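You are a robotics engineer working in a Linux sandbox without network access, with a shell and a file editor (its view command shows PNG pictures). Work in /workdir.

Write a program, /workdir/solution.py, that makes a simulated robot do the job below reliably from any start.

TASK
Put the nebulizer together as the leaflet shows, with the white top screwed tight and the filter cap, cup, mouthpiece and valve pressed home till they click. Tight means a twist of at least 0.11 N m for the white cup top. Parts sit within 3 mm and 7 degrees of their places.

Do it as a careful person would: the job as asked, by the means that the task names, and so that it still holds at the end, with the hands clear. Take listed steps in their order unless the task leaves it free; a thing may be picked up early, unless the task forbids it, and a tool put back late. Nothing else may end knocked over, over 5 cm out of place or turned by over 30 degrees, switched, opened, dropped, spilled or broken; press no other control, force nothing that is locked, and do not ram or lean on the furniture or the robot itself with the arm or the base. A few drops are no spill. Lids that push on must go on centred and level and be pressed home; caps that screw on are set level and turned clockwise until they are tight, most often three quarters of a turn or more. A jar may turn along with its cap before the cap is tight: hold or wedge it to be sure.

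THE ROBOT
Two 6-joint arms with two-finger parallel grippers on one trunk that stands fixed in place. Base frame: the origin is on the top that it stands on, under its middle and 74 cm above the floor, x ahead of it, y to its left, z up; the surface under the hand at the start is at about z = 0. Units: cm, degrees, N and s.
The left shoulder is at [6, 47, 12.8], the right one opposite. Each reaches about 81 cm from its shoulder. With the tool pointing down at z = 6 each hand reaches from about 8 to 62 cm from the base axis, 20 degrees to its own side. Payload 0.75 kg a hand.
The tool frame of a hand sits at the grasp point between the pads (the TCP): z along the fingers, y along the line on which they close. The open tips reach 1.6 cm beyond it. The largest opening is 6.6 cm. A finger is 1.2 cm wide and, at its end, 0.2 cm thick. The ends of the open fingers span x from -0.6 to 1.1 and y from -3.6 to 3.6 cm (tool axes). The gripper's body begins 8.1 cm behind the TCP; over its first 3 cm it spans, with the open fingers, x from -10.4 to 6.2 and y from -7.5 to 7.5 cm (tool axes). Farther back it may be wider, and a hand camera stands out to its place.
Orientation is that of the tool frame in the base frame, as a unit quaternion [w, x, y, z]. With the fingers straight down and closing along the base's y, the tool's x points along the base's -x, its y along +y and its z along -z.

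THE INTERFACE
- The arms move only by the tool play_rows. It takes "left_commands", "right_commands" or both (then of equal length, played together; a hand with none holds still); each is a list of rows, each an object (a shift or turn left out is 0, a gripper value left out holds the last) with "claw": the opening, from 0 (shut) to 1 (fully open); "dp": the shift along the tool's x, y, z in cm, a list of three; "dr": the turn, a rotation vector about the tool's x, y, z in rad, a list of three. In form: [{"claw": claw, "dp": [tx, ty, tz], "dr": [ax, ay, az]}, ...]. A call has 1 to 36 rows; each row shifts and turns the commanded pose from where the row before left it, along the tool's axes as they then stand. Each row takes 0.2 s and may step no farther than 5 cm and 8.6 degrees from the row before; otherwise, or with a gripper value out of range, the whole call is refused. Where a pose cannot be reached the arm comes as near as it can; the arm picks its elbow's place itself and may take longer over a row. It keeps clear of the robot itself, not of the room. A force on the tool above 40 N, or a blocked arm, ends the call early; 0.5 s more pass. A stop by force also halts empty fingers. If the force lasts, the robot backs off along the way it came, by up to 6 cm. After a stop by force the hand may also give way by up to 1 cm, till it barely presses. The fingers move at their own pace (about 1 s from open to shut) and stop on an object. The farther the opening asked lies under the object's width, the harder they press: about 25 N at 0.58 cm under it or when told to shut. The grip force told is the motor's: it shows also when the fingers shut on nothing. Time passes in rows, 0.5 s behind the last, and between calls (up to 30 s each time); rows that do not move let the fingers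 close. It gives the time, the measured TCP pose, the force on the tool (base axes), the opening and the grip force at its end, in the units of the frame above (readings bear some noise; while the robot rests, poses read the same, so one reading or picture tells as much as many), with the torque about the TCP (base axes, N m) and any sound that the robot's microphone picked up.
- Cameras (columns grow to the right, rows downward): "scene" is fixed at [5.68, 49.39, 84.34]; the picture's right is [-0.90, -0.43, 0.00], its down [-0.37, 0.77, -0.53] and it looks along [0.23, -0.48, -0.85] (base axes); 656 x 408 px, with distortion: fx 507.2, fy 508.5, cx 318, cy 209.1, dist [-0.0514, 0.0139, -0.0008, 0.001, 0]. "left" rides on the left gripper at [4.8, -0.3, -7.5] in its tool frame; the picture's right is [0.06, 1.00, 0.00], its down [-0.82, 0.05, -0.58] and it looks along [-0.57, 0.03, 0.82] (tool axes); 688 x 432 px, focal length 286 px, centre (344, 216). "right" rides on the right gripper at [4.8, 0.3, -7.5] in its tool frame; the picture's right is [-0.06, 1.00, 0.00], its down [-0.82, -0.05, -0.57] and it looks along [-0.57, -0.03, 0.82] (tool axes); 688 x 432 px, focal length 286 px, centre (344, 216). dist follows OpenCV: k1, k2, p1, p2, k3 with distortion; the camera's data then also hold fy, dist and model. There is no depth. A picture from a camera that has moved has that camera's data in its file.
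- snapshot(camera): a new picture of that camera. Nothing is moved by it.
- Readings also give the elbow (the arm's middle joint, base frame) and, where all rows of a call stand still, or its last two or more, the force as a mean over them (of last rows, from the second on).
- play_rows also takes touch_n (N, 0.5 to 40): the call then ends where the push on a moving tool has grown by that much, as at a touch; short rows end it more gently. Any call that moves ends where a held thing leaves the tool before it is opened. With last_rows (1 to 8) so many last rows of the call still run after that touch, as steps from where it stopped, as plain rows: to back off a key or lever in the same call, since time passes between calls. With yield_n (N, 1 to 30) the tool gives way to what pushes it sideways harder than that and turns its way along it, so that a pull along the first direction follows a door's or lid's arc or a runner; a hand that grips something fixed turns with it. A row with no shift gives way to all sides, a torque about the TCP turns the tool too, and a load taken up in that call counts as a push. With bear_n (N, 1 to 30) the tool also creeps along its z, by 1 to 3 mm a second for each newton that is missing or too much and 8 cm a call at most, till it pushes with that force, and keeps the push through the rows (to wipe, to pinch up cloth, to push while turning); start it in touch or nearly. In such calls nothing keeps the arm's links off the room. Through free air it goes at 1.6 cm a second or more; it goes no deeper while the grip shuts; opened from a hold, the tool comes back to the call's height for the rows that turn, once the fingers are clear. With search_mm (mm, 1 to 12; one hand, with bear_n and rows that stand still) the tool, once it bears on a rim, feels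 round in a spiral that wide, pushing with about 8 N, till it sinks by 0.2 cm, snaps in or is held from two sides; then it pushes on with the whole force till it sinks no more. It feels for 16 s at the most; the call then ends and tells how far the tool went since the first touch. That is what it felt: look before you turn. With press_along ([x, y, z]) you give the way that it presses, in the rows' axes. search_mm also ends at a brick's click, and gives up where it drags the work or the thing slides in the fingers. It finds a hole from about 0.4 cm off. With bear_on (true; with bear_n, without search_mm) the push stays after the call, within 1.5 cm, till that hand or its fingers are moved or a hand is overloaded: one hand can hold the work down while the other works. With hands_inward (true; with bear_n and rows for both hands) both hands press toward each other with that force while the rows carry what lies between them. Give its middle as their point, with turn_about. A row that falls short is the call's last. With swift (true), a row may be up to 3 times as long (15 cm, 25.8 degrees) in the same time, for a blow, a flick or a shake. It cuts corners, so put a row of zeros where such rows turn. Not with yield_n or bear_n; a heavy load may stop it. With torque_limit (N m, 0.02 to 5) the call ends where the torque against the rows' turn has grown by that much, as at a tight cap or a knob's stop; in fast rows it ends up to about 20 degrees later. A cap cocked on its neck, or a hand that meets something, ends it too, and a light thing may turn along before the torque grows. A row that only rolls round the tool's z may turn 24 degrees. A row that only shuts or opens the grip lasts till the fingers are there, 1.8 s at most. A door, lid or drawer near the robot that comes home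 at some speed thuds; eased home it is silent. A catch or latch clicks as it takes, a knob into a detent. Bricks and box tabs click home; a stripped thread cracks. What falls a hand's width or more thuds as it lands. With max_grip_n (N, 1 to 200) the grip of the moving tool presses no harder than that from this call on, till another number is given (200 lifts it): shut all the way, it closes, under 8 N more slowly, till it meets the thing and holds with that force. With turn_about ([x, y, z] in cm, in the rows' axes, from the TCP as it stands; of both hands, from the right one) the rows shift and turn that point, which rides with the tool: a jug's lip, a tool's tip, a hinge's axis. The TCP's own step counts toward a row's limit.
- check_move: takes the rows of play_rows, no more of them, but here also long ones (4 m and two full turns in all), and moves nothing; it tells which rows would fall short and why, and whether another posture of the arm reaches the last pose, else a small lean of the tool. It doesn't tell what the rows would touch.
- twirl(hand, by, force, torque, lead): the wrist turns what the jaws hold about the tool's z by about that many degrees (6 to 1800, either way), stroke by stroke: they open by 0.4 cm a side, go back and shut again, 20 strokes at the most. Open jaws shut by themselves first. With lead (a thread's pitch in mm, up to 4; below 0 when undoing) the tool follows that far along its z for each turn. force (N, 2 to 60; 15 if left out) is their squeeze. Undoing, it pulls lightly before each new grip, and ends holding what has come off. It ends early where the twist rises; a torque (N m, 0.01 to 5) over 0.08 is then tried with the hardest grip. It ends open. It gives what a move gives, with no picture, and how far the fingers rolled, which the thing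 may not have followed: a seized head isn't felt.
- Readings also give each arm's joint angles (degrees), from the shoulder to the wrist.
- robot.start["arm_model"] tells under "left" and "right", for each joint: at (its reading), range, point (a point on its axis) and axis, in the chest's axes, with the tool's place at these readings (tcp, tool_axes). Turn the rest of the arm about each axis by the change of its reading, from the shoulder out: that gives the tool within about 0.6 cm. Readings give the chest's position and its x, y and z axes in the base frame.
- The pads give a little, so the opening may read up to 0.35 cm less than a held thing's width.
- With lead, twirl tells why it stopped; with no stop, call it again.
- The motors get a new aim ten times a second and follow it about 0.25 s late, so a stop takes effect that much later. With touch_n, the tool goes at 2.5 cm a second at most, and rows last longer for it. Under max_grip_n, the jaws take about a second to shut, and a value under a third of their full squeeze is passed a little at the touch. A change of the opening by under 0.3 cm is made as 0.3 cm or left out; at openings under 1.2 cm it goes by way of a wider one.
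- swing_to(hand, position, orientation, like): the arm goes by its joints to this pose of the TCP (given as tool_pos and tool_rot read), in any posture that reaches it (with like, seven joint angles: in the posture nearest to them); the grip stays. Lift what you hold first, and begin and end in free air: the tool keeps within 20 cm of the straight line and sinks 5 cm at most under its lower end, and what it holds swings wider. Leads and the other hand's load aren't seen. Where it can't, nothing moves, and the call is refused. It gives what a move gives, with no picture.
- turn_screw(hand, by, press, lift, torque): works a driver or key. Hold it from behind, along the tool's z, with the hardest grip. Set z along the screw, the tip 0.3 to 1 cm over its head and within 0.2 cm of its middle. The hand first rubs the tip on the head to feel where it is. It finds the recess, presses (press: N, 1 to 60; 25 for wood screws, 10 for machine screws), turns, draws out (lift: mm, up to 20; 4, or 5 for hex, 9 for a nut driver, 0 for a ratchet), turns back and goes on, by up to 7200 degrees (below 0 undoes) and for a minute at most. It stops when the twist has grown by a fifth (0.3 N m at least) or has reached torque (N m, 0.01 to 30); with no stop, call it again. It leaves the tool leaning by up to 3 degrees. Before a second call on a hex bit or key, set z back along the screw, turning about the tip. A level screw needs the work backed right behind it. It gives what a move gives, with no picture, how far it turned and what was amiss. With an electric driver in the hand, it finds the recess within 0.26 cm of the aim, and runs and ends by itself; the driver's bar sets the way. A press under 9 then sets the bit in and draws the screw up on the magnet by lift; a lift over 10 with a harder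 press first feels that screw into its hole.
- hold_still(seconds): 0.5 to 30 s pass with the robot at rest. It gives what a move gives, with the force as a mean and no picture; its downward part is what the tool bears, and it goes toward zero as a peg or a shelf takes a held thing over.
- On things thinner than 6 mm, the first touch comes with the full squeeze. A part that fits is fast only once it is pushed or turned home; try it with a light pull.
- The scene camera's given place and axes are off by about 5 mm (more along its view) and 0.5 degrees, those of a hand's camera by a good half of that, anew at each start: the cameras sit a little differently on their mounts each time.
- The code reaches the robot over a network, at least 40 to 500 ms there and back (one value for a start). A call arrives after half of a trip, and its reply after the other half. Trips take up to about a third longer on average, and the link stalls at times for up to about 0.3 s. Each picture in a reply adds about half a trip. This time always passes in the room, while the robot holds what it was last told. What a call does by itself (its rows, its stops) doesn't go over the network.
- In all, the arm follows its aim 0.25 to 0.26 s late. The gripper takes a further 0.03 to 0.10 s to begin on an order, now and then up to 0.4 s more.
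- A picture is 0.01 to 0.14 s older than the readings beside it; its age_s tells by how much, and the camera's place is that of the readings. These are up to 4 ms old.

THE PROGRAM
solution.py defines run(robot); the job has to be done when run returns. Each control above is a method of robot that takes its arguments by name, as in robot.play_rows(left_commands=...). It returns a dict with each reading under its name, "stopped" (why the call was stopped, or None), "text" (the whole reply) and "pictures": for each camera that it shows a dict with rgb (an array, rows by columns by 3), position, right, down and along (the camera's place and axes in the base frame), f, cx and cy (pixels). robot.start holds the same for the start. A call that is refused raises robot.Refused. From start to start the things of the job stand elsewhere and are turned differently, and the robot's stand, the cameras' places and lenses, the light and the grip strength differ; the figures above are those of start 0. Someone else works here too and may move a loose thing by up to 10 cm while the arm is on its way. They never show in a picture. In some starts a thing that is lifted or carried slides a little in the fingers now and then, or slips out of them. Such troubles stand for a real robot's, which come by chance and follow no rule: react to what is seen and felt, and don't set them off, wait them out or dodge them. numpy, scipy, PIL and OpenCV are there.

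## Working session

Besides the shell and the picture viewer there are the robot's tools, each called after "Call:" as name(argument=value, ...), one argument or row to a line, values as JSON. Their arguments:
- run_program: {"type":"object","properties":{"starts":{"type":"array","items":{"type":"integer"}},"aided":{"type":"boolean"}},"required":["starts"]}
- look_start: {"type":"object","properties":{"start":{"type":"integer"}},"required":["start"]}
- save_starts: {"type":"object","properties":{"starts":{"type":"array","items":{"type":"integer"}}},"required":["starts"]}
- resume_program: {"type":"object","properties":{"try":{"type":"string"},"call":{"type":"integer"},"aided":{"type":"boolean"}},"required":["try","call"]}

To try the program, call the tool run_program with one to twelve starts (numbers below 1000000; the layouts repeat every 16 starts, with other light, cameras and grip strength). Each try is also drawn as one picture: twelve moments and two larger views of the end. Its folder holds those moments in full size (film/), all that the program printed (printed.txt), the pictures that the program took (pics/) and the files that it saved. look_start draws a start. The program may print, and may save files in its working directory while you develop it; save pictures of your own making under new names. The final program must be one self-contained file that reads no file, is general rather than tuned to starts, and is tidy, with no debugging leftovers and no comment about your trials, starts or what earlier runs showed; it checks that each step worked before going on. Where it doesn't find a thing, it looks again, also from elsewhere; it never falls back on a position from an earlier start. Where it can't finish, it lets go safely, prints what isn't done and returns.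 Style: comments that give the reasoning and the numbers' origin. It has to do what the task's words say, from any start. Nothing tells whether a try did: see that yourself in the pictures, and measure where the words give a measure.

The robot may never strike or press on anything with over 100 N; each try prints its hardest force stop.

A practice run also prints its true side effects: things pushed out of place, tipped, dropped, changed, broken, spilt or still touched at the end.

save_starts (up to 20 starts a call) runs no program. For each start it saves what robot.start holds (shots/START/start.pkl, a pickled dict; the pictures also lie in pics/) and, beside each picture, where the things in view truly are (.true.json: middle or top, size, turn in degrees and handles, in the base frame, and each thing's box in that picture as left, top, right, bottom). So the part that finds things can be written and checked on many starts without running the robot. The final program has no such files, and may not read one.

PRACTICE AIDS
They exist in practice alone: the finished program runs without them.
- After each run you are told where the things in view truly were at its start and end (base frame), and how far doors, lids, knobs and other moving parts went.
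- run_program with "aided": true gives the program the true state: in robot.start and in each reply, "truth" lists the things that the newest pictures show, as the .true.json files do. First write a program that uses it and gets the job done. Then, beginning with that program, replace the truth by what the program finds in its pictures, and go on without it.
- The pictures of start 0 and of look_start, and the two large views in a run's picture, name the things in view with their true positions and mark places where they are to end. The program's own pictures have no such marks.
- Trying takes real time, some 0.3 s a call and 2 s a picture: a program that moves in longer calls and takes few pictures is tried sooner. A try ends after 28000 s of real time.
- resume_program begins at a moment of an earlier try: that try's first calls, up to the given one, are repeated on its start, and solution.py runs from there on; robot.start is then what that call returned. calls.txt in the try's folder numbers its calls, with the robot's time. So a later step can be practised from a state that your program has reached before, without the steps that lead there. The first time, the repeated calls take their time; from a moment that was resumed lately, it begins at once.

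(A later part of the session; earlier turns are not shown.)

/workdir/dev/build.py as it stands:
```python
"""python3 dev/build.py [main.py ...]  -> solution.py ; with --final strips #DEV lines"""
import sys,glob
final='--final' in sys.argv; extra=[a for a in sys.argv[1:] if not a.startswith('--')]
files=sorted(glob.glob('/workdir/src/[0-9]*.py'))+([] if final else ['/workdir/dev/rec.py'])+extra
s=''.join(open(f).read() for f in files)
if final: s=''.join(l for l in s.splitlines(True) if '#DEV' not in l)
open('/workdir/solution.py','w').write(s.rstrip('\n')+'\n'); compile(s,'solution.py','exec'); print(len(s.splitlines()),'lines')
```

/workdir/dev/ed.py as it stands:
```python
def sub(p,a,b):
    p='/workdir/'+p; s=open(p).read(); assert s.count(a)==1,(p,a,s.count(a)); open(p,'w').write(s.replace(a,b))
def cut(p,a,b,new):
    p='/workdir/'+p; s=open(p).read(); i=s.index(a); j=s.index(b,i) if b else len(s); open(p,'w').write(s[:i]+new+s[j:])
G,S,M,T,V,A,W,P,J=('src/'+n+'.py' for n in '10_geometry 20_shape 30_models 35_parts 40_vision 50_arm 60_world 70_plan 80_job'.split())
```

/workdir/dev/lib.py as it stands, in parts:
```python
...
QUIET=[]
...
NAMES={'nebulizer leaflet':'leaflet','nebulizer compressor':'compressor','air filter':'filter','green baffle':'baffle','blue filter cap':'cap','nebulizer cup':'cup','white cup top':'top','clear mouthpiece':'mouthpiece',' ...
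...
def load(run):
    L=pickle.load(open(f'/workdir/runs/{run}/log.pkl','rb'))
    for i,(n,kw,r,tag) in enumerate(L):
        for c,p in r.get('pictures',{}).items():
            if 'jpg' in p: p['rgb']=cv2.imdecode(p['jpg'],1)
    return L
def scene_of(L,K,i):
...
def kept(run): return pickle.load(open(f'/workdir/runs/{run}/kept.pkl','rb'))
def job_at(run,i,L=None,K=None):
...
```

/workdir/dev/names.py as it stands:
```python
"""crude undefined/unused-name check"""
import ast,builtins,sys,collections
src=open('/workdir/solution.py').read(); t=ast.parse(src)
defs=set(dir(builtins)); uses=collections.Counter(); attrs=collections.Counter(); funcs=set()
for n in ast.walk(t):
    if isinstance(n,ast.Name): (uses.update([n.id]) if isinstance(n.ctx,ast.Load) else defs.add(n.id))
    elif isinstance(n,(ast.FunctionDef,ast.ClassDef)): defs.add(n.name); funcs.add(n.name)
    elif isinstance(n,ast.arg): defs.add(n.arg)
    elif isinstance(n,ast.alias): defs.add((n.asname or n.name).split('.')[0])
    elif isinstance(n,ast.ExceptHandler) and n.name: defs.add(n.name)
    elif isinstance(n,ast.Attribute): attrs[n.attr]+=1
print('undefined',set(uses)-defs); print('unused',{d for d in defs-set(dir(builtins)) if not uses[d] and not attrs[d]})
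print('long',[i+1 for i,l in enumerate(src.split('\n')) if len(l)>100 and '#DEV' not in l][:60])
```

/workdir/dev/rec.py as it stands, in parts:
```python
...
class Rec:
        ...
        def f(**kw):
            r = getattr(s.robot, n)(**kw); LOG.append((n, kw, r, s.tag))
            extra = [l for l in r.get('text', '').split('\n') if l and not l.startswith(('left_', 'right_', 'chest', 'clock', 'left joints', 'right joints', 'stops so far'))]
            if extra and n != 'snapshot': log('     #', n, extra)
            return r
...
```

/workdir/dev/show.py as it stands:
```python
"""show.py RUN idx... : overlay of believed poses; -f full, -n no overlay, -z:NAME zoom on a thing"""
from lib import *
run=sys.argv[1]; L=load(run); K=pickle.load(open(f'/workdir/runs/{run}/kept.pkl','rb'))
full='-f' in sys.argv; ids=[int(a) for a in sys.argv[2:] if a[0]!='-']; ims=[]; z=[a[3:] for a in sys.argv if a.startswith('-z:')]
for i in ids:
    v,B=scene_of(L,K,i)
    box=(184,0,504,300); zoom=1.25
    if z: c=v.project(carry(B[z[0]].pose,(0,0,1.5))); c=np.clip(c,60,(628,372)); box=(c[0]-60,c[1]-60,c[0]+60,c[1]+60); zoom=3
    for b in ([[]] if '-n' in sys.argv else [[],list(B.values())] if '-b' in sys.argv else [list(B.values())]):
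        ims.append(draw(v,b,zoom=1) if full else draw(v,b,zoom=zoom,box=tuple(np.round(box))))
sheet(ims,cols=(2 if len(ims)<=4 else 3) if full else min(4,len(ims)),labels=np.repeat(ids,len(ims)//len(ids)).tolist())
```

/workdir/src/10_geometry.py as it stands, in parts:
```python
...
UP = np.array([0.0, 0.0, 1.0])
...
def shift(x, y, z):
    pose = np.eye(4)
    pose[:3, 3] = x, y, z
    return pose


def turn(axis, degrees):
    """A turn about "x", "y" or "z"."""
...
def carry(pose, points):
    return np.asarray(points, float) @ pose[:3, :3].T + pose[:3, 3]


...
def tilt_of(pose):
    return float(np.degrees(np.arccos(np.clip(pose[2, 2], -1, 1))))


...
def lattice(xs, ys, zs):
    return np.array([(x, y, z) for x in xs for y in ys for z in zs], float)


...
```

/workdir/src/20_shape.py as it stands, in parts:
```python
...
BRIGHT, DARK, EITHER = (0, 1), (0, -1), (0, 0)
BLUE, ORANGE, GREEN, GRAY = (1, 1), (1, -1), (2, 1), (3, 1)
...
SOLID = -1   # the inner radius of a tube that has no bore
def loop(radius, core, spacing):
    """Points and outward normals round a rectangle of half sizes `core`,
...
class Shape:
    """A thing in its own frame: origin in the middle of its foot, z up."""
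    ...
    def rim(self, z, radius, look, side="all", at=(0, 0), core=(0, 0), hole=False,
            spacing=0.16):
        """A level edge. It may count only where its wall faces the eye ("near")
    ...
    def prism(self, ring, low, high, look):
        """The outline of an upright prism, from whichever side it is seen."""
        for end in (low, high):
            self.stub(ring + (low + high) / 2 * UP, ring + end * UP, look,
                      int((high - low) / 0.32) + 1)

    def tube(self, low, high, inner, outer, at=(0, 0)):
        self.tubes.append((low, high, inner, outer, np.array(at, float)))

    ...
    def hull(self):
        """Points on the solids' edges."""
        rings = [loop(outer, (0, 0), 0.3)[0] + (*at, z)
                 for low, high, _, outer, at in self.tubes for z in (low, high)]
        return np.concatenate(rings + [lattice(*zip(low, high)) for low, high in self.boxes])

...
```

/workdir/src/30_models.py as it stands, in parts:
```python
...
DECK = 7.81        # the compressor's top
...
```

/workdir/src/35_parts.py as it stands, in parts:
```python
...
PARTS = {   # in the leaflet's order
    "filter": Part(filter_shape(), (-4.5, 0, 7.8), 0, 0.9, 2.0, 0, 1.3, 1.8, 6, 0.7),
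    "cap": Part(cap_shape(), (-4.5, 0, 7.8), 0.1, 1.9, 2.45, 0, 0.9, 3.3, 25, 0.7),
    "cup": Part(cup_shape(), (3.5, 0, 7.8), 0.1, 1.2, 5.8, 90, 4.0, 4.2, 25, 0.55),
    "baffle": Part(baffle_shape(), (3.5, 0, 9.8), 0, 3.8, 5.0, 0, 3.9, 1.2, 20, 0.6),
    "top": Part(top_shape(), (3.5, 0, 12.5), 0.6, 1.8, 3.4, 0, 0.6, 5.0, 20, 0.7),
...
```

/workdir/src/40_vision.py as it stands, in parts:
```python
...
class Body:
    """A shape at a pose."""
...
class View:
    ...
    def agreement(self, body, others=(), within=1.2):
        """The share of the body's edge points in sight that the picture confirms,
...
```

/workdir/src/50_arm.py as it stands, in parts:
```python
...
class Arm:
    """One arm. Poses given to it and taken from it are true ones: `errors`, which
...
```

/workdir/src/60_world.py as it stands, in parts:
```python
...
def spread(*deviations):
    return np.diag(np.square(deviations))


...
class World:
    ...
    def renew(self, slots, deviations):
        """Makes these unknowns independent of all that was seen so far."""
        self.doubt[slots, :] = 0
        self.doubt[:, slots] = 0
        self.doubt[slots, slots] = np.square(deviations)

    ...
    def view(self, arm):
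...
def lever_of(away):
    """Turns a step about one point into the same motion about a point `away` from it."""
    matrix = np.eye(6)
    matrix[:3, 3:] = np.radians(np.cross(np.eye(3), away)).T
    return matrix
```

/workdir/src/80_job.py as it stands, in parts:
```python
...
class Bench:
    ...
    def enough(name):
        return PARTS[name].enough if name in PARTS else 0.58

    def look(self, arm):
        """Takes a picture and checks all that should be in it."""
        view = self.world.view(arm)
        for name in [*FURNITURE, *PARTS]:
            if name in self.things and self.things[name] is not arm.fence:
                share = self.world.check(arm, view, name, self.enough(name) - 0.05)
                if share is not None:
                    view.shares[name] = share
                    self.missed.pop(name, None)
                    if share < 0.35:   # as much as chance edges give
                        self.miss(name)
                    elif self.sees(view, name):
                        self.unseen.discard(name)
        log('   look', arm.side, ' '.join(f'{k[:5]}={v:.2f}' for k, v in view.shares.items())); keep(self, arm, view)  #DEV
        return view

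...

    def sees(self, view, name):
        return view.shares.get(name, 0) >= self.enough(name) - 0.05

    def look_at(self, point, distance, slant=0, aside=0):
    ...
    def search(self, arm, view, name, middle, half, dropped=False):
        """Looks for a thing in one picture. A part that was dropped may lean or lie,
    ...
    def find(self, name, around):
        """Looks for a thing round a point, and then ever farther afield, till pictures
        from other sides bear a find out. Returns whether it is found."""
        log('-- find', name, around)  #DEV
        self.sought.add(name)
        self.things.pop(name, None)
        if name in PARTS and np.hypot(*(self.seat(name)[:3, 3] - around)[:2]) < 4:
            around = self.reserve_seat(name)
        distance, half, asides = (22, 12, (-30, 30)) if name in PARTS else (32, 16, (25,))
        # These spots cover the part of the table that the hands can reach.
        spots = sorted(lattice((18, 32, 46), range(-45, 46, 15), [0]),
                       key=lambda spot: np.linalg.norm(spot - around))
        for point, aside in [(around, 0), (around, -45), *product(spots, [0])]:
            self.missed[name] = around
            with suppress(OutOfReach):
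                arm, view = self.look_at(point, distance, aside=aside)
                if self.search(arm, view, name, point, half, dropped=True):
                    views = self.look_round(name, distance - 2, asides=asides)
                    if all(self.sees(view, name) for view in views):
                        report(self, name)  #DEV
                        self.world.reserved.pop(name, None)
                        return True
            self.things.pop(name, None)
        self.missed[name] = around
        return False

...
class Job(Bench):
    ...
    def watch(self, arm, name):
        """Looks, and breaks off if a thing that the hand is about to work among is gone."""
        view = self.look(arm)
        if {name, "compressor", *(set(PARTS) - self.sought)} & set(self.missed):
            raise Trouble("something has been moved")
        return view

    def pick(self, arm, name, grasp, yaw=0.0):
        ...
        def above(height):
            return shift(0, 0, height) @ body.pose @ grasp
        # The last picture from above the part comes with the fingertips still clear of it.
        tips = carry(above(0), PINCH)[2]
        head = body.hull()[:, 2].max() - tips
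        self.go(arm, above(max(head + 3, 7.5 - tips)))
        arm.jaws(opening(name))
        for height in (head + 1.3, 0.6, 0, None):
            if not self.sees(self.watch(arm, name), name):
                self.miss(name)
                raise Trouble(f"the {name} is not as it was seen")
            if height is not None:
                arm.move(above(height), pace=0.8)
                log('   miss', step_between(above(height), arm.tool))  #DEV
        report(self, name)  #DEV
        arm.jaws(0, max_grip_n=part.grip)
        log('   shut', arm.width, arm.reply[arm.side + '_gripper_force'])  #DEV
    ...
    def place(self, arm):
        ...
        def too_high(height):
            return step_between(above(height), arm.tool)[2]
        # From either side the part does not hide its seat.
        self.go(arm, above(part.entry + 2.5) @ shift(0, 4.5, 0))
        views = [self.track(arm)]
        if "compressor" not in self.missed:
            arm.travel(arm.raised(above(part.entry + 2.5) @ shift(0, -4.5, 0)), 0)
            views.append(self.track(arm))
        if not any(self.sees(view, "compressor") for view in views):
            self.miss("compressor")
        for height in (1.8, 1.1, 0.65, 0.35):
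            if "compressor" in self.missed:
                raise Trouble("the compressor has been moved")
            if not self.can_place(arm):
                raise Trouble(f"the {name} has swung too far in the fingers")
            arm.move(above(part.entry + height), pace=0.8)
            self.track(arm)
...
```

View /tmp/b.png

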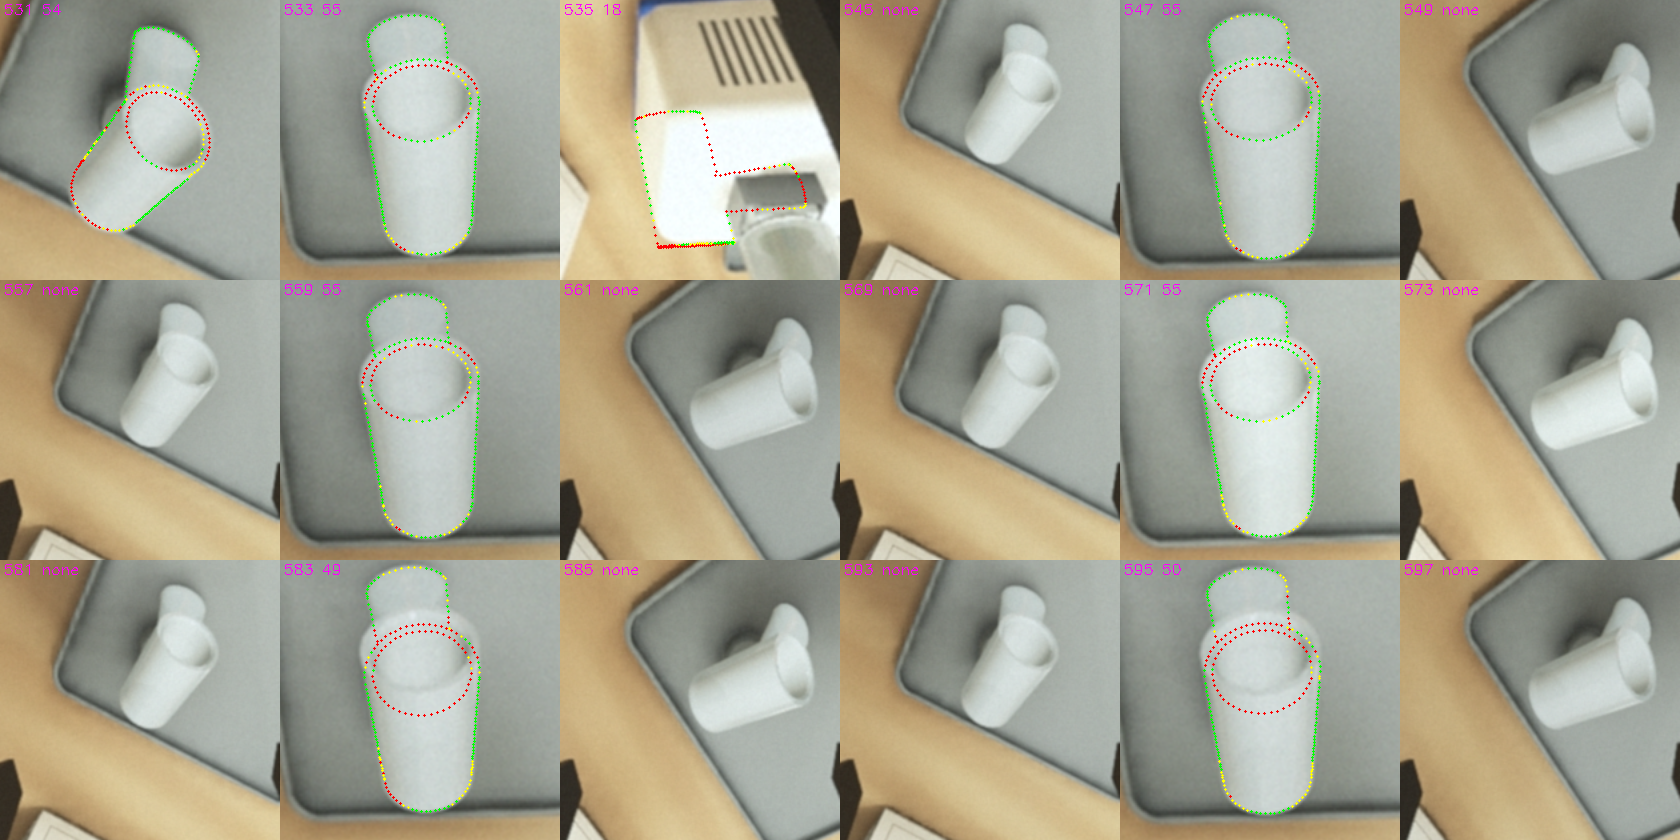

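View /tmp/a.png

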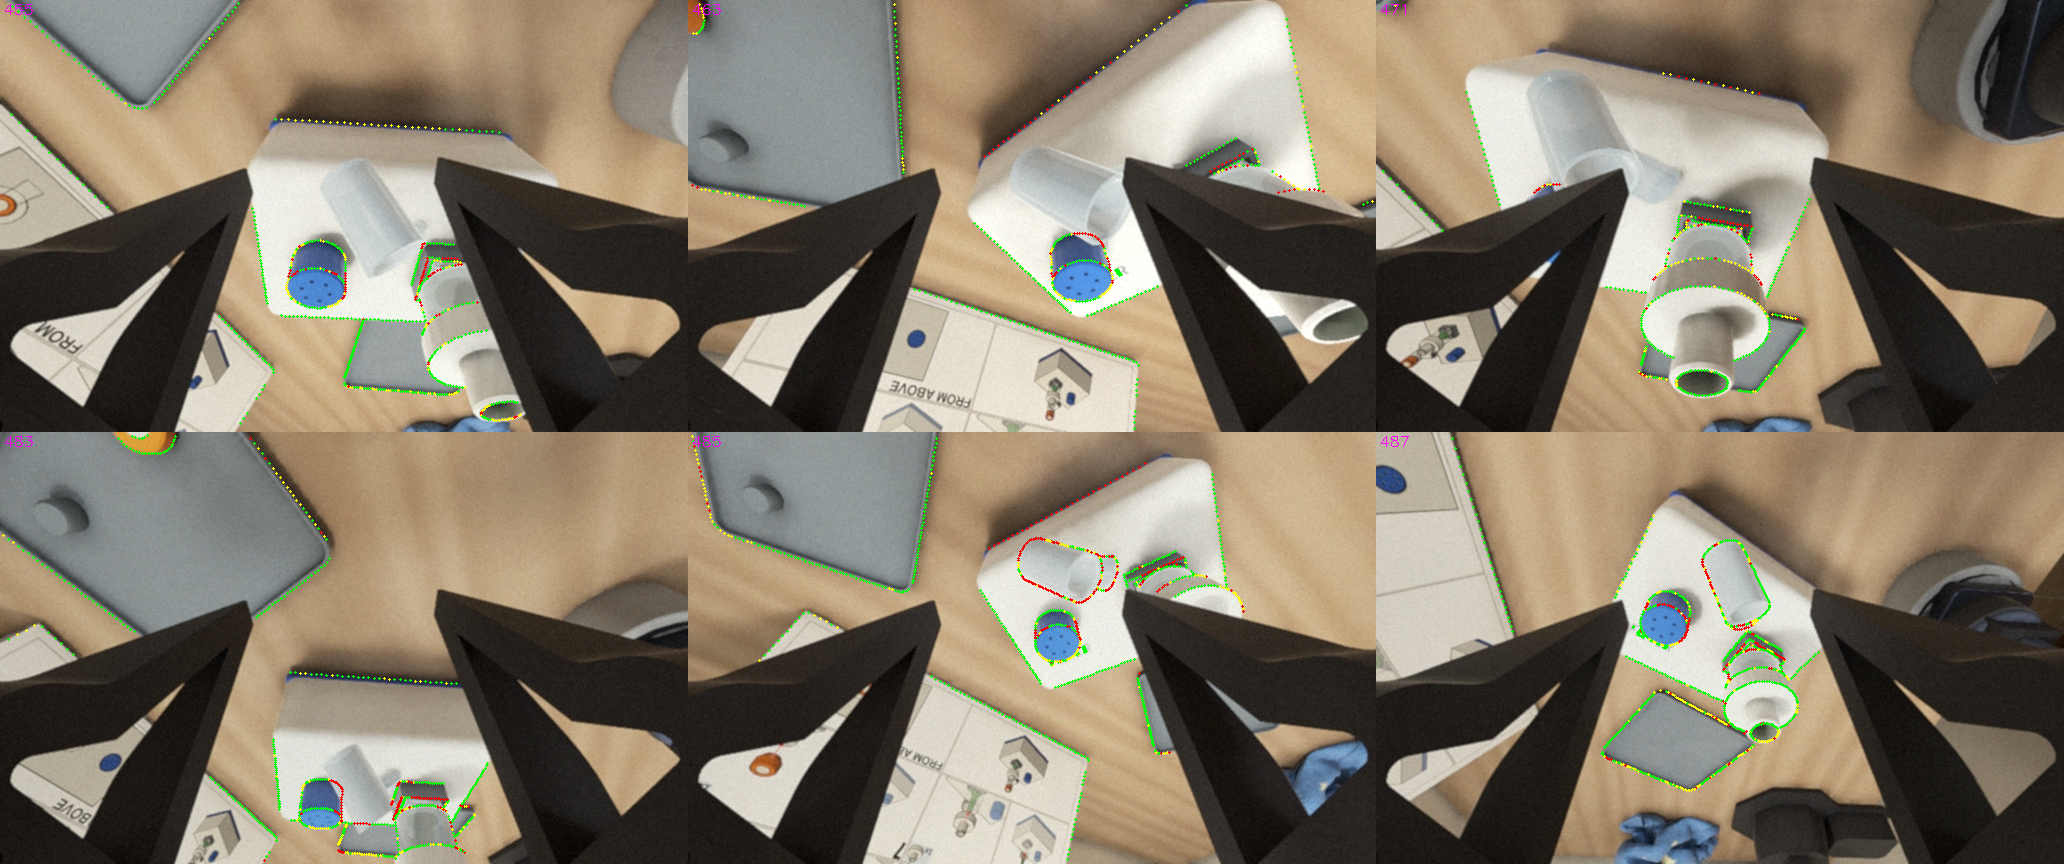

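```bash
cd /workdir/dev && awk '/== fit valve 0/,0' ../runs/033_start188/log.txt | grep -vE "push|wide track|nudged|  in |miss" | cut -c1-190 | head -50; python3 show.py 033_start188 422 424 -b -z:valve; sed -n '/^def valve_shape/,$p' ../src/30_models.py
```

```text
[551] == fit valve 0
[551]    off valve [-26.26 -21.62 -16.94] 42.0 -138.4
[551] stand up valve right 42 16 2
[555]    look right right=0.98 valve=0.69
[557]    look right right=0.98 valve=0.66
[559]    look right right=0.96 valve=0.53
[559] TROUBLE the valve is not as it was seen
[561] == fit valve 1
[561] -- find valve [ 28.43 -30.9    0.83]
[564]    look right right=0.97
[564]    search valve [49, 48, 47, 44] (array([ 28.37, -31.11,   0.81]), 40)
[566]    look right right=0.99 valve=0.69
[568]    look right compr=0.75 right=1.00 valve=0.69
[568]    EST valve [ 28.34 -31.03   0.74] yaw -115.6 tilt 36.0 TRUE [27.6, -30.6, 1.8] yaw 55.0 tilt 151 z [0.0, 3.7]
[568]    off valve [-26.4  -21.66 -17.03] 36.1 -150.9
[568] stand up valve right 36 16 4
[571]    look right right=1.00 valve=0.72
[573]    look right right=0.98 valve=0.62
[573] TROUBLE the valve is not as it was seen
[575] == fit valve 2
[575] -- find valve [ 28.35 -31.03   0.73]
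[578]    look right right=0.98
[578]    search valve [50, 46, 41, 41] (array([ 28.13, -31.28,   0.96]), 35)
[580]    look right right=0.99 valve=0.70
[582]    look right compr=0.74 right=0.99 valve=0.67
[582]    EST valve [ 28.17 -31.18   0.74] yaw -141.3 tilt 32.3 TRUE [27.6, -30.6, 1.8] yaw 55.0 tilt 151 z [0.0, 3.7]
[582]    off valve [-26.62 -21.67 -17.04] 32.4 -176.6
[582] stand up valve right 32 24 0
[585]    look right right=0.99 valve=0.66
[587]    look right right=1.00 valve=0.58
[587] TROUBLE the valve is not as it was seen
[589] == fit valve 3
[589] -- find valve [ 28.17 -31.17   0.71]
[593]    look right right=0.97
[593]    search valve [55, 48, 47, 46] (array([ 27.79, -30.44,   2.17]), 168)
[595]    look right right=1.00 valve=0.70
[597]    look right compr=0.80 left =0.94 right=0.99 valve=0.75
[597]    EST valve [ 27.68 -30.52   2.57] yaw -0.6 tilt 167.3 TRUE [27.6, -30.6, 1.8] yaw 55.0 tilt 151 z [0.0, 3.7]
[597]    off valve [-26.65 -20.83 -15.2 ] 167.3 -35.9
[597] stand up valve right 167 32 89
[601]    look right right=1.00 valve=0.56
[601] TROUBLE the valve is not as it was seen
[603] == fit valve 4
[603] -- find valve [ 27.68 -30.52   2.57]
[606]    look right compr=0.97 right=0.98
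[606]    search valve [62, 57, 49, 44] (array([ 27.81, -30.47,   2.19]), 169)
[608]    look right right=1.00 valve=0.66
[610]    look right compr=0.85 left =0.91 right=0.99 valve=0.75
[610]    EST valve [ 27.7  -30.54   2.61] yaw 1.1 tilt 167.9 TRUE [27.6, -30.6, 1.8] yaw 55.0 tilt 151 z [0.0, 3.7]
[610]    off valve [-26.66 -20.84 -15.17] 168.0 -34.2
def valve_shape():
    shape = Shape()
    shape.rim(1.7, 1.494, ORANGE, "far")
    shape.rim(0.72, 1.494, ORANGE, "near")
    shape.flanks(0.72, 1.7, 1.494, ORANGE)
    shape.rim(1.85, 0.82, BLUE)   # a white disc
    shape.tube(0.72, 1.7, SOLID, 1.494)
    return shape


def fallen_shape(name):
    """A part's outline from any side. The edges above are those that light from
    overhead draws on a standing part, and are of no use once it has toppled."""
    look, drums = {   # each drum: its two heights and its radius
        "filter": (PALE, [(0, 2.0, 0.9)]),
        "cap": (BLUE, [(0.04, 2.35, 1.645)]),
        "cup": (PALE, [(1.95, 5.77, 2.12)]),
        "baffle": (GREEN, [(0.03, 0.27, 1.19), (0.27, 3.0, 0.68), (3.0, 4.9, 0.57)]),
        "top": (PALE, [(0, 1.4, 2.5), (1.4, 3.4, 1.1)]),
        "mouthpiece": (PALE, [(0, 4.5, 1.42)]),
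        "valve": (ORANGE, [(0, 0.72, 1.15), (0.72, 1.7, 1.49)]),
    }[name]
    shape = spout_shape(look) if name == "mouthpiece" else Shape()
    for low, high, radius in drums:
        shape.prism(loop(radius, (0, 0), 0.15)[0], low, high, look)
        shape.tube(low, high, SOLID, radius)
    if name == "cup":
        shape.prism(loop(0.2, (1.2, 1.2), 0.15)[0], 0, 1.4, look)
        shape.box((-1.3, -1.3, 0), (1.3, 1.3, 1.95))
    if name == "cap":   # its hollow tells it from one that stands the right way up
        shape.rim(0.04, 1.33, BRIGHT, hole=True, spacing=0.09)
    if name == "valve":
        shape.rim(1.85, 0.82, BLUE)
    return shape
```

View /tmp/a.png

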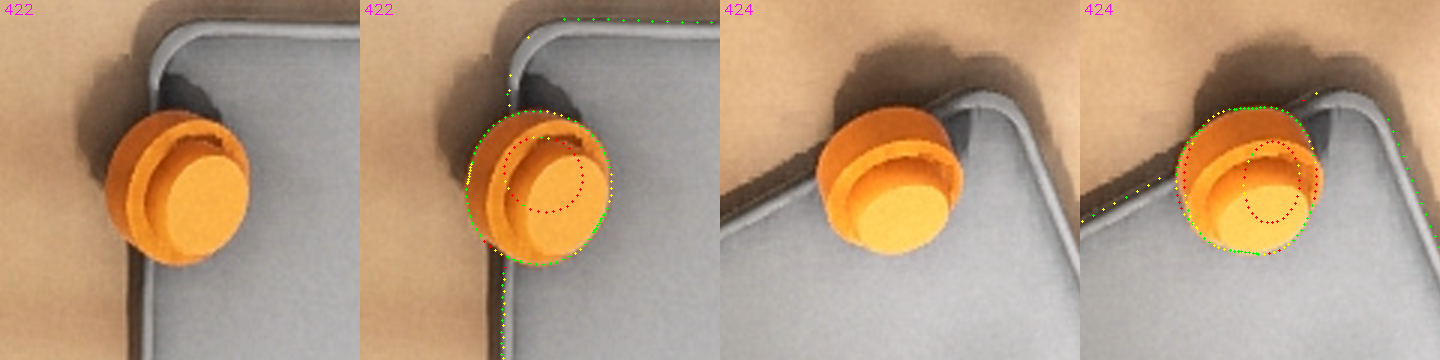

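```bash
cd /workdir/dev && sed -n 40,175p ../src/20_shape.py; cat > v2.py <<'EOF'
from lib import *
QUIET.append(1)
run='033_start188'; L=load(run); K=kept(run)
ids=[422,424,555,557,559,566,568,573,595,597,601]
def shp(r,lo,mid,hi,extra):
    s=Shape()
    for low,high,radius in [(lo,mid,r),(mid,hi,1.49)]:
        s.prism(loop(radius,(0,0),0.15)[0],low,high,ORANGE); s.tube(low,high,SOLID,radius)
    if extra: s.rim(lo,r,BRIGHT)
    return s
t=[x for x in L[424][2]['truth'] if x['name']=='orange valve'][0]; print(t)
S=[scene_of(L,K,i) for i in ids]
def fit(v,B,s,P,n=3):
    b=Body(s,P); others=[x for m,x in B.items() if m!='valve']
    for _ in range(n):
        lever=lever_of(b.pose[:3,3]-b.hull().mean(0)); v.fit(b,lever@spread(.15,.15,.15,4,4,4)@lever.T,others)
    return v.agreement(b,others,0.8),b
v,B=S[1]; s=shp(1,0,.72,1.7,1)
best=max((fit(v,B,s,shift(27.9,-30.5,1.9)@turn('z',y)@turn('x',151)@shift(0,0,-.92)) for y in range(0,360,20)),key=lambda f:f[0][0]); P=best[1].pose; print(best[0],tilt_of(P))
for r in (0.9,0.95,1.0,1.05,1.15):
  for lo,mid in ((0,.72),(0,.6),(-0.2,.72),(0,0.85)):
    R=[fit(v,B,shp(r,lo,mid,1.7,1),P,2) for v,B in S]; print(r,lo,mid,'%.3f'%np.mean([x[0][0] for x in R]),np.round([tilt_of(x[1].pose) for x in R]))
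EOF
python3 v2.py
```

```text
        offset = np.array(offset, float)

        def moved(seen_from, eye):
            points, *rest = seen_from(eye - offset)
            return points + offset, *rest
        shape = Shape()
        shape.edges = self.edges + [(partial(moved, edge), look) for edge, look in other.edges]
        shape.tubes = self.tubes + [
            (low + offset[2], high + offset[2], inner, outer, at + offset[:2])
            for low, high, inner, outer, at in other.tubes]
        shape.boxes = self.boxes + [(low + offset, high + offset) for low, high in other.boxes]
        return shape

    def rim(self, z, radius, look, side="all", at=(0, 0), core=(0, 0), hole=False,
            spacing=0.16):
        """A level edge. It may count only where its wall faces the eye ("near")
        or faces away ("far"). A "crease" is a near edge whose wall is seen
        broadly enough to be told from the wall's other edge."""
        points, normals = loop(radius, core, spacing)
        points = points + (*at, z)
        normals = -normals if hole else normals
        tangents = np.cross(UP, normals)
        low, high = {"all": (-2, 2), "near": (0, 2), "far": (-2, 0), "crease": (0.17, 2)}[side]

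        def seen_from(eye):
            facing = np.sum(unit(eye - points) * normals, 1)
            return points, tangents, normals, (facing > low) & (facing <= high)
        self.edges.append((seen_from, look))

    def line(self, first, last, outward, look, spacing=0.16):
        first, last = np.array(first, float), np.array(last, float)
        count = int(np.ceil(np.linalg.norm(last - first) / spacing))
        points = first + np.outer((np.arange(count) + 0.5) / count, last - first)
        fixed = (points, np.tile(unit(last - first), (count, 1)),
                 np.tile(np.array(outward, float), (count, 1)), np.ones(count, bool))
        self.edges.append((lambda eye: fixed, look))

    def flanks(self, low, high, radius, look, at=(0, 0)):
        """The two outlines of an upright cylinder."""
        count = int(np.ceil((high - low) / 0.25))
        heights = np.tile(low + (np.arange(count) + 0.5) / count * (high - low), 2)

        def seen_from(eye):
            offset = eye[:2] - at
            distance = np.hypot(*offset)
            spread = np.arccos(radius / max(distance, radius))
            angles = np.arctan2(offset[1], offset[0]) + np.repeat([spread, -spread], count)
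            normals = np.c_[np.cos(angles), np.sin(angles), np.zeros(2 * count)]
            points = normals * radius + (*at, 0) + np.outer(heights, UP)
            broad = distance > radius + 0.1 * abs(eye[2] - high)
            return points, np.tile(UP, (2 * count, 1)), normals, np.full(2 * count, broad)
        self.edges.append((seen_from, look))

    def shoulder(self, z, core, rounding, look, spacing):
        """The outline of a rounded upper edge whose middle line lies at z."""
        middles, outward = loop(0, core, spacing)
        tangents = np.cross(UP, outward)

        def seen_from(eye):
            level, height = np.sum((eye - middles) * outward, 1), eye[2] - z
            angle = np.arctan2(height, level) - np.arccos(
                np.minimum(rounding / np.hypot(level, height), 1))
            normals = outward * np.cos(angle)[:, None] + np.outer(np.sin(angle), UP)
            return middles + z * UP + rounding * normals, tangents, normals, angle > 0.05
        self.edges.append((seen_from, look))

    def stub(self, root, end, look, count):
        """The outline of a convex stub between two rings of points."""
        middle, tangents = end.mean(0), unit(np.roll(end, -1, 0) - np.roll(end, 1, 0))
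        outward = unit(end - middle)
        walls = np.cross(np.roll(end, -1, 0) - end, end - root)
        walls *= np.sign(walls[0] @ outward[0])
        face = unit(np.cross(outward[0], tangents[0]))
        face *= np.sign(face @ (end[0] - root[0]))
        shares = np.tile((np.arange(count) + 0.5) / count, 2)[:, None]

        def seen_from(eye):
            facing = np.sum((eye - end) * walls, 1) > 0
            change = facing.astype(int) - np.roll(facing, 1)
            at = np.repeat([change.argmax(), change.argmin()], count)
            return (np.r_[end, root[at] + shares * (end - root)[at]],
                    np.r_[tangents, unit(end - root)[at]], np.r_[outward + face, outward[at]],
                    np.r_[facing != ((eye - middle) @ face > 0), change[at] != 0])
        self.edges.append((seen_from, look))

    def prism(self, ring, low, high, look):
        """The outline of an upright prism, from whichever side it is seen."""
        for end in (low, high):
            self.stub(ring + (low + high) / 2 * UP, ring + end * UP, look,
                      int((high - low) / 0.32) + 1)

    def tube(self, low, high, inner, outer, at=(0, 0)):
        self.tubes.append((low, high, inner, outer, np.array(at, float)))

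    def box(self, low, high):
        self.boxes.append((np.array(low, float), np.array(high, float)))

    def outline(self, eye):
        """Points, tangents, outward normals, whether each counts, and its look."""
        pieces = [(*piece, np.tile(look, (len(piece[0]), 1)))
                  for piece, look in ((seen_from(eye), look) for seen_from, look in self.edges)]
        return [np.concatenate(column) for column in zip(*pieces)]

    def hides(self, eye, points, grow):
        """Which points lie behind the solids, these being grown by `grow`."""
        rays = eye - points + 1e-9
        hidden = np.zeros(len(points), bool)
        for low, high in self.boxes:
            ends = np.stack([(low - grow - points) / rays, (high + grow - points) / rays])
            hidden |= np.maximum(ends.min(0).max(1), 0) < np.minimum(ends.max(0).min(1), 1)
        for low, high, inner, outer, at in self.tubes:
            ends = (np.array([[low - grow], [high + grow]]) - points[:, 2]) / rays[:, 2]
            enter, leave = np.maximum(ends.min(0), 0), np.minimum(ends.max(0), 1)
            flat, way = points[:, :2] - at, rays[:, :2]
            closest = np.clip(-np.sum(flat * way, 1) / np.sum(way * way, 1), enter, leave)
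            shares = np.stack([closest, enter, leave])[..., None]
            radii = np.linalg.norm(flat + way * shares, axis=2)
            hidden |= (enter < leave) & (radii[0] < outer + grow) & (radii.max(0) > inner - grow)
        return hidden

    def hull(self):
        """Points on the solids' edges."""
        rings = [loop(outer, (0, 0), 0.3)[0] + (*at, z)
                 for low, high, _, outer, at in self.tubes for z in (low, high)]
        return np.concatenate(rings + [lattice(*zip(low, high)) for low, high in self.boxes])

    def distance(self, points):
        """How far the nearest of the points is from the solids."""
        gaps = [np.maximum(low - points, points - high) for low, high in self.boxes]
        for low, high, inner, outer, at in self.tubes:
            polar = np.c_[np.linalg.norm(points[:, :2] - at, axis=1), points[:, 2]]
            gaps.append(np.maximum((inner, low) - polar, polar - (outer, high)))
        return min((np.linalg.norm(np.maximum(gap, 0), axis=1).min() for gap in gaps), default=99.0)


{'name': 'orange valve', 'centre': [27.6, -30.6, 1.9], 'size': [3.0, 3.0, 1.8], 'yaw': 55.0, 'tilt': 151, 'foot_top_z': [0.0, 3.7]}
(np.float64(0.7922077922077922), np.int64(122)) 151.62169471296897
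0.9 0 0.72 0.588 [151. 155. 151. 152. 152. 153. 155. 154. 152. 155. 154.]
0.9 0 0.6 0.559 [150. 155. 150. 152. 152. 152. 155. 154. 151. 155. 153.]
0.9 -0.2 0.72 0.653 [155. 159. 153. 153. 153. 156. 159. 154. 156. 159. 156.]
0.9 0 0.85 0.643 [153. 157. 152. 153. 152. 155. 157. 154. 153. 157. 155.]
0.95 0 0.72 0.747 [152. 154. 152. 152. 152. 153. 154. 152. 153. 154. 152.]
0.95 0 0.6 0.693 [150. 153. 151. 152. 152. 151. 153. 152. 151. 153. 151.]
0.95 -0.2 0.72 0.691 [155. 157. 154. 154. 154. 156. 158. 153. 156. 158. 156.]
0.95 0 0.85 0.731 [154. 155. 153. 153. 152. 155. 155. 153. 155. 155. 154.]
1.0 0 0.72 0.764 [152. 152. 152. 152. 151. 152. 152. 151. 152. 152. 152.]
1.0 0 0.6 0.787 [150. 150. 151. 151. 151. 150. 151. 151. 150. 151. 150.]
1.0 -0.2 0.72 0.616 [155. 156. 154. 153. 154. 155. 156. 152. 155. 156. 155.]
1.0 0 0.85 0.698 [153. 152. 152. 151. 151. 153. 152. 151. 153. 152. 153.]
1.05 0 0.72 0.663 [150. 149. 151. 151. 150. 150. 150. 149. 151. 149. 150.]
1.05 0 0.6 0.721 [148. 148. 150. 150. 151. 149. 149. 149. 149. 148. 149.]
1.05 -0.2 0.72 0.502 [154. 152. 154. 153. 153. 155. 151. 151. 154. 153. 153.]
1.05 0 0.85 0.599 [150. 149. 150. 151. 151. 150. 150. 149. 151. 149. 151.]
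1.15 0 0.72 0.500 [151. 144. 152. 153. 152. 152. 146. 145. 157. 144. 146.]
1.15 0 0.6 0.562 [151. 144. 151. 147. 147. 148. 145. 145. 154. 144. 144.]
1.15 -0.2 0.72 0.379 [159. 144. 158. 153. 153. 162. 150. 142. 163. 146. 150.]
1.15 0 0.85 0.473 [152. 145. 152. 153. 155. 154. 146. 144. 157. 144. 147.]
```

```bash
cd /workdir/dev && python3 - <<'EOF'
from ed import *
sub(M,'[(0, 0.72, 1.15), (0.72, 1.7, 1.49)]','[(0, 0.65, 1.0), (0.65, 1.7, 1.49)]')
EOF
cat > v3.py <<'EOF'
"""v3.py RUN name idx... : offline search in these pictures"""
from lib import *
import time
run,name=sys.argv[1:3]; L=load(run); K=kept(run)
for i in map(int,sys.argv[3:]):
    job,v=job_at(run,i,L,K); job.things.pop(name,None); arm=[a for a in job.arms if a.side==K[i]['side']][0]
    t=[x for e in L[:i+1] for x in e[2].get('truth') or [] if NAMES.get(x['name'])==name][-1]
    job.world.renew(job.world.slots[arm],Arm.ERRORS*0.1); QUIET.append(1); t0=time.time()
    ok=job.search(arm,v,name,np.array(t['centre']),6,True); QUIET.clear()
    if ok: b=job.things[name]; print(i,'est',carry(b.pose,(0,-1.45 if name=='mouthpiece' else 0,PARTS[name].height/2)),round(tilt_of(b.pose)),'share %.2f'%v.agreement(b,list(job.things.values()))[0],'true',t['centre'],t['tilt'],'%.0fs'%(time.time()-t0),flush=True)
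    else: print(i,'none')
EOF
(python3 v3.py 033_start188 valve 420 564 578 593 606 > /tmp/1.txt & python3 v3.py 033_start180 mouthpiece 455 463 471 483 485 487 > /tmp/2.txt; wait); cat /tmp/1.txt /tmp/2.txt
```

```text
420 est [ 27.81 -30.81   1.62] 47 share 0.73 true [27.6, -30.6, 1.9] 151 12s
564 est [ 27.75 -30.78   1.08] 8 share 0.73 true [27.6, -30.6, 1.8] 151 11s
578 est [ 27.77 -30.79   1.1 ] 9 share 0.78 true [27.6, -30.6, 1.8] 151 10s
593 est [ 27.78 -30.78   1.07] 10 share 0.78 true [27.6, -30.6, 1.8] 151 9s
606 est [ 27.67 -30.95   1.57] 33 share 0.78 true [27.6, -30.6, 1.8] 151 10s
455 est [22.46  7.21 10.56] 20 share 0.62 true [21.3, -3.1, 9.6] 38 18s
463 est [26.93 -0.25  9.18] 81 share 0.83 true [21.1, -3.1, 9.6] 39 17s
471 est [18.15  2.02  9.25] 95 share 0.62 true [21.2, -3.1, 9.6] 39 15s
483 est [21.96 -3.03  9.57] 38 share 0.90 true [21.3, -3.1, 9.6] 38 15s
485 est [27.72 -0.05  9.31] 37 share 0.65 true [21.3, -3.1, 9.6] 38 15s
487 est [19.45 -3.45  9.37] 39 share 0.67 true [21.3, -3.1, 9.6] 38 15s
```

```bash
cd /workdir/runs && for d in 01[5-9]_* 02* 03*; do [ -f $d/log.txt ] || continue; if grep -q TODROP $d/log.txt; then continue; fi; echo "$d $(grep TROUBLE $d/log.txt | sed 's/.*TROUBLE//' | sort | uniq -c | tr -s ' ' | tr '\n' ';') $(tail -1 $d/printed.txt | cut -c1-60)"; done | grep -v '_start[0-9]*  The nebulizer is put' | cut -c1-220; for d in 01[5-9]_* 02* 03*; do [ -f $d/log.txt ] && ! grep -q TODROP $d/log.txt && echo $d; done | wc -l
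```

```text
015_start16  1 the mouthpiece does not go in; The nebulizer is put together.
015_start17  1 the mouthpiece does not sit right; 2 the mouthpiece is not as it was seen; 1 the mouthpiece was not found; Stopped, because the mouthpiece was not found. Not fitted: m
015_start25  1 the mouthpiece does not go in; 1 the mouthpiece does not sit right; 1 the mouthpiece was not found; Stopped, because the mouthpiece was not found. Not fitted: m
015_start30  1 something has been moved; 10 the right arm cannot reach far enough; Stopped, because the right arm cannot reach far enough. Not 
015_start31  1 the cup does not go in; The nebulizer is put together.
017_start33  4 something has been moved; 5 the mouthpiece is not as it was seen; Stopped, because something has been moved. Not fitted: mouth
017_start35  1 the mouthpiece does not go in; The nebulizer is put together.
017_start36  1 something has been moved; The nebulizer is put together.
022_start148  1 the cup does not go in; The nebulizer is put together.
022_start149  2 the cup does not go in; The nebulizer is put together.
022_start169  1 the mouthpiece does not go in; The nebulizer is put together.
024_start40  1 the cup does not go in; The nebulizer is put together.
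024_start51  1 the cup does not go in; The nebulizer is put together.
024_start57  2 the cup does not go in; 1 the cup has been moved; The nebulizer is put together.
024_start58  1 the cup does not go in; The nebulizer is put together.
025_start65  3 the cup does not go in; 1 the mouthpiece is not as it was seen; The nebulizer is put together.
025_start69  1 something has been moved; The nebulizer is put together.
025_start75  2 the cup does not go in; The nebulizer is put together.
026_start84  5 the cup does not go in; 1 the test is over; Stopped, because the test is over. Not fitted: top, mouthpie
026_start95  5 the cup does not go in; 1 the test is over; Stopped, because the test is over. Not fitted: top, mouthpie
028_start209  1 the cup has been moved; The nebulizer is put together.
028_start210  1 the cup does not go in; The nebulizer is put together.
028_start219  2 the cup does not go in; The nebulizer is put together.
032_start210  1 the filter does not go in; The nebulizer is put together.
032_start219  2 the cup does not go in; The nebulizer is put together.
51
```

```bash
cd /workdir/dev && python3 - <<'EOF'
from ed import *
sub(J,'''        # These spots cover the part of the table that the hands can reach.
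        spots = sorted(lattice((18, 32, 46), range(-45, 46, 15), [0]),
                       key=lambda spot: np.linalg.norm(spot - around))
''','''        spots = list(lattice((18, 32, 46), range(-45, 46, 15), [0]))   # all that the hands reach
        if name in PARTS:
            spots.append(carry(self.things["compressor"].pose, DECK * UP))
        spots.sort(key=lambda spot: np.hypot(*(spot - around)[:2]))
''')
sub(J,'''                    if all(self.sees(view, name) for view in views):
''','''                    if self.sees(name, *views):
''')
sub(J,'''    def sees(self, view, name):
        return view.shares.get(name, 0) >= self.enough(name) - 0.05
''','''    def sees(self, name, *views):
        return np.mean([view.shares.get(name, 0) for view in views]) >= self.enough(name) - 0.05
''')
sub(J,'elif self.sees(view, name):','elif self.sees(name, view):')
sub(J,'self.sees(self.watch(arm, name), name)','self.sees(name, self.watch(arm, name))')
sub(J,'self.sees(view, "compressor")','self.sees("compressor", view)')
EOF
grep -n "sees(" ../src/*.py; sed -n '/    def find(self/,/    def reserve_seat/p' ../src/80_job.py
```

```text
../src/80_job.py:82:                    elif self.sees(name, view):
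../src/80_job.py:90:    def sees(self, name, *views):
../src/80_job.py:153:                    if self.sees(name, *views):
../src/80_job.py:288:            if not self.sees(name, self.watch(arm, name)):
../src/80_job.py:406:        if not any(self.sees("compressor", view) for view in views):
    def find(self, name, around):
        """Looks for a thing round a point, and then ever farther afield, till pictures
        from other sides bear a find out. Returns whether it is found."""
        log('-- find', name, around)  #DEV
        self.sought.add(name)
        self.things.pop(name, None)
        if name in PARTS and np.hypot(*(self.seat(name)[:3, 3] - around)[:2]) < 4:
            around = self.reserve_seat(name)
        distance, half, asides = (22, 12, (-30, 30)) if name in PARTS else (32, 16, (25,))
        spots = list(lattice((18, 32, 46), range(-45, 46, 15), [0]))   # all that the hands reach
        if name in PARTS:
            spots.append(carry(self.things["compressor"].pose, DECK * UP))
        spots.sort(key=lambda spot: np.hypot(*(spot - around)[:2]))
        for point, aside in [(around, 0), (around, -45), *product(spots, [0])]:
            self.missed[name] = around
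            with suppress(OutOfReach):
                arm, view = self.look_at(point, distance, aside=aside)
                if self.search(arm, view, name, point, half, dropped=True):
                    views = self.look_round(name, distance - 2, asides=asides)
                    if self.sees(name, *views):
                        report(self, name)  #DEV
                        self.world.reserved.pop(name, None)
                        return True
            self.things.pop(name, None)
        self.missed[name] = around
        return False

    def reserve_seat(self, name):
```

```bash
cd /workdir/dev && python3 - <<'EOF'
from ed import *
sub(J,'if self.sees(name, *views):','if self.sees(name, *views) and name not in self.missed:')
EOF
cd .. && python3 dev/build.py --final && python3 dev/names.py && cp solution.py dev/backup/final_034.py && cp -r src dev/backup/src_v11 && grep -n "log(\|report(\|keep(\|DEV" solution.py
```

```text
1993 lines
undefined set()
unused {'run', '_'}
long []
571:                                   100 * np.log((blue + 8) / (red + 8)), blue])
```

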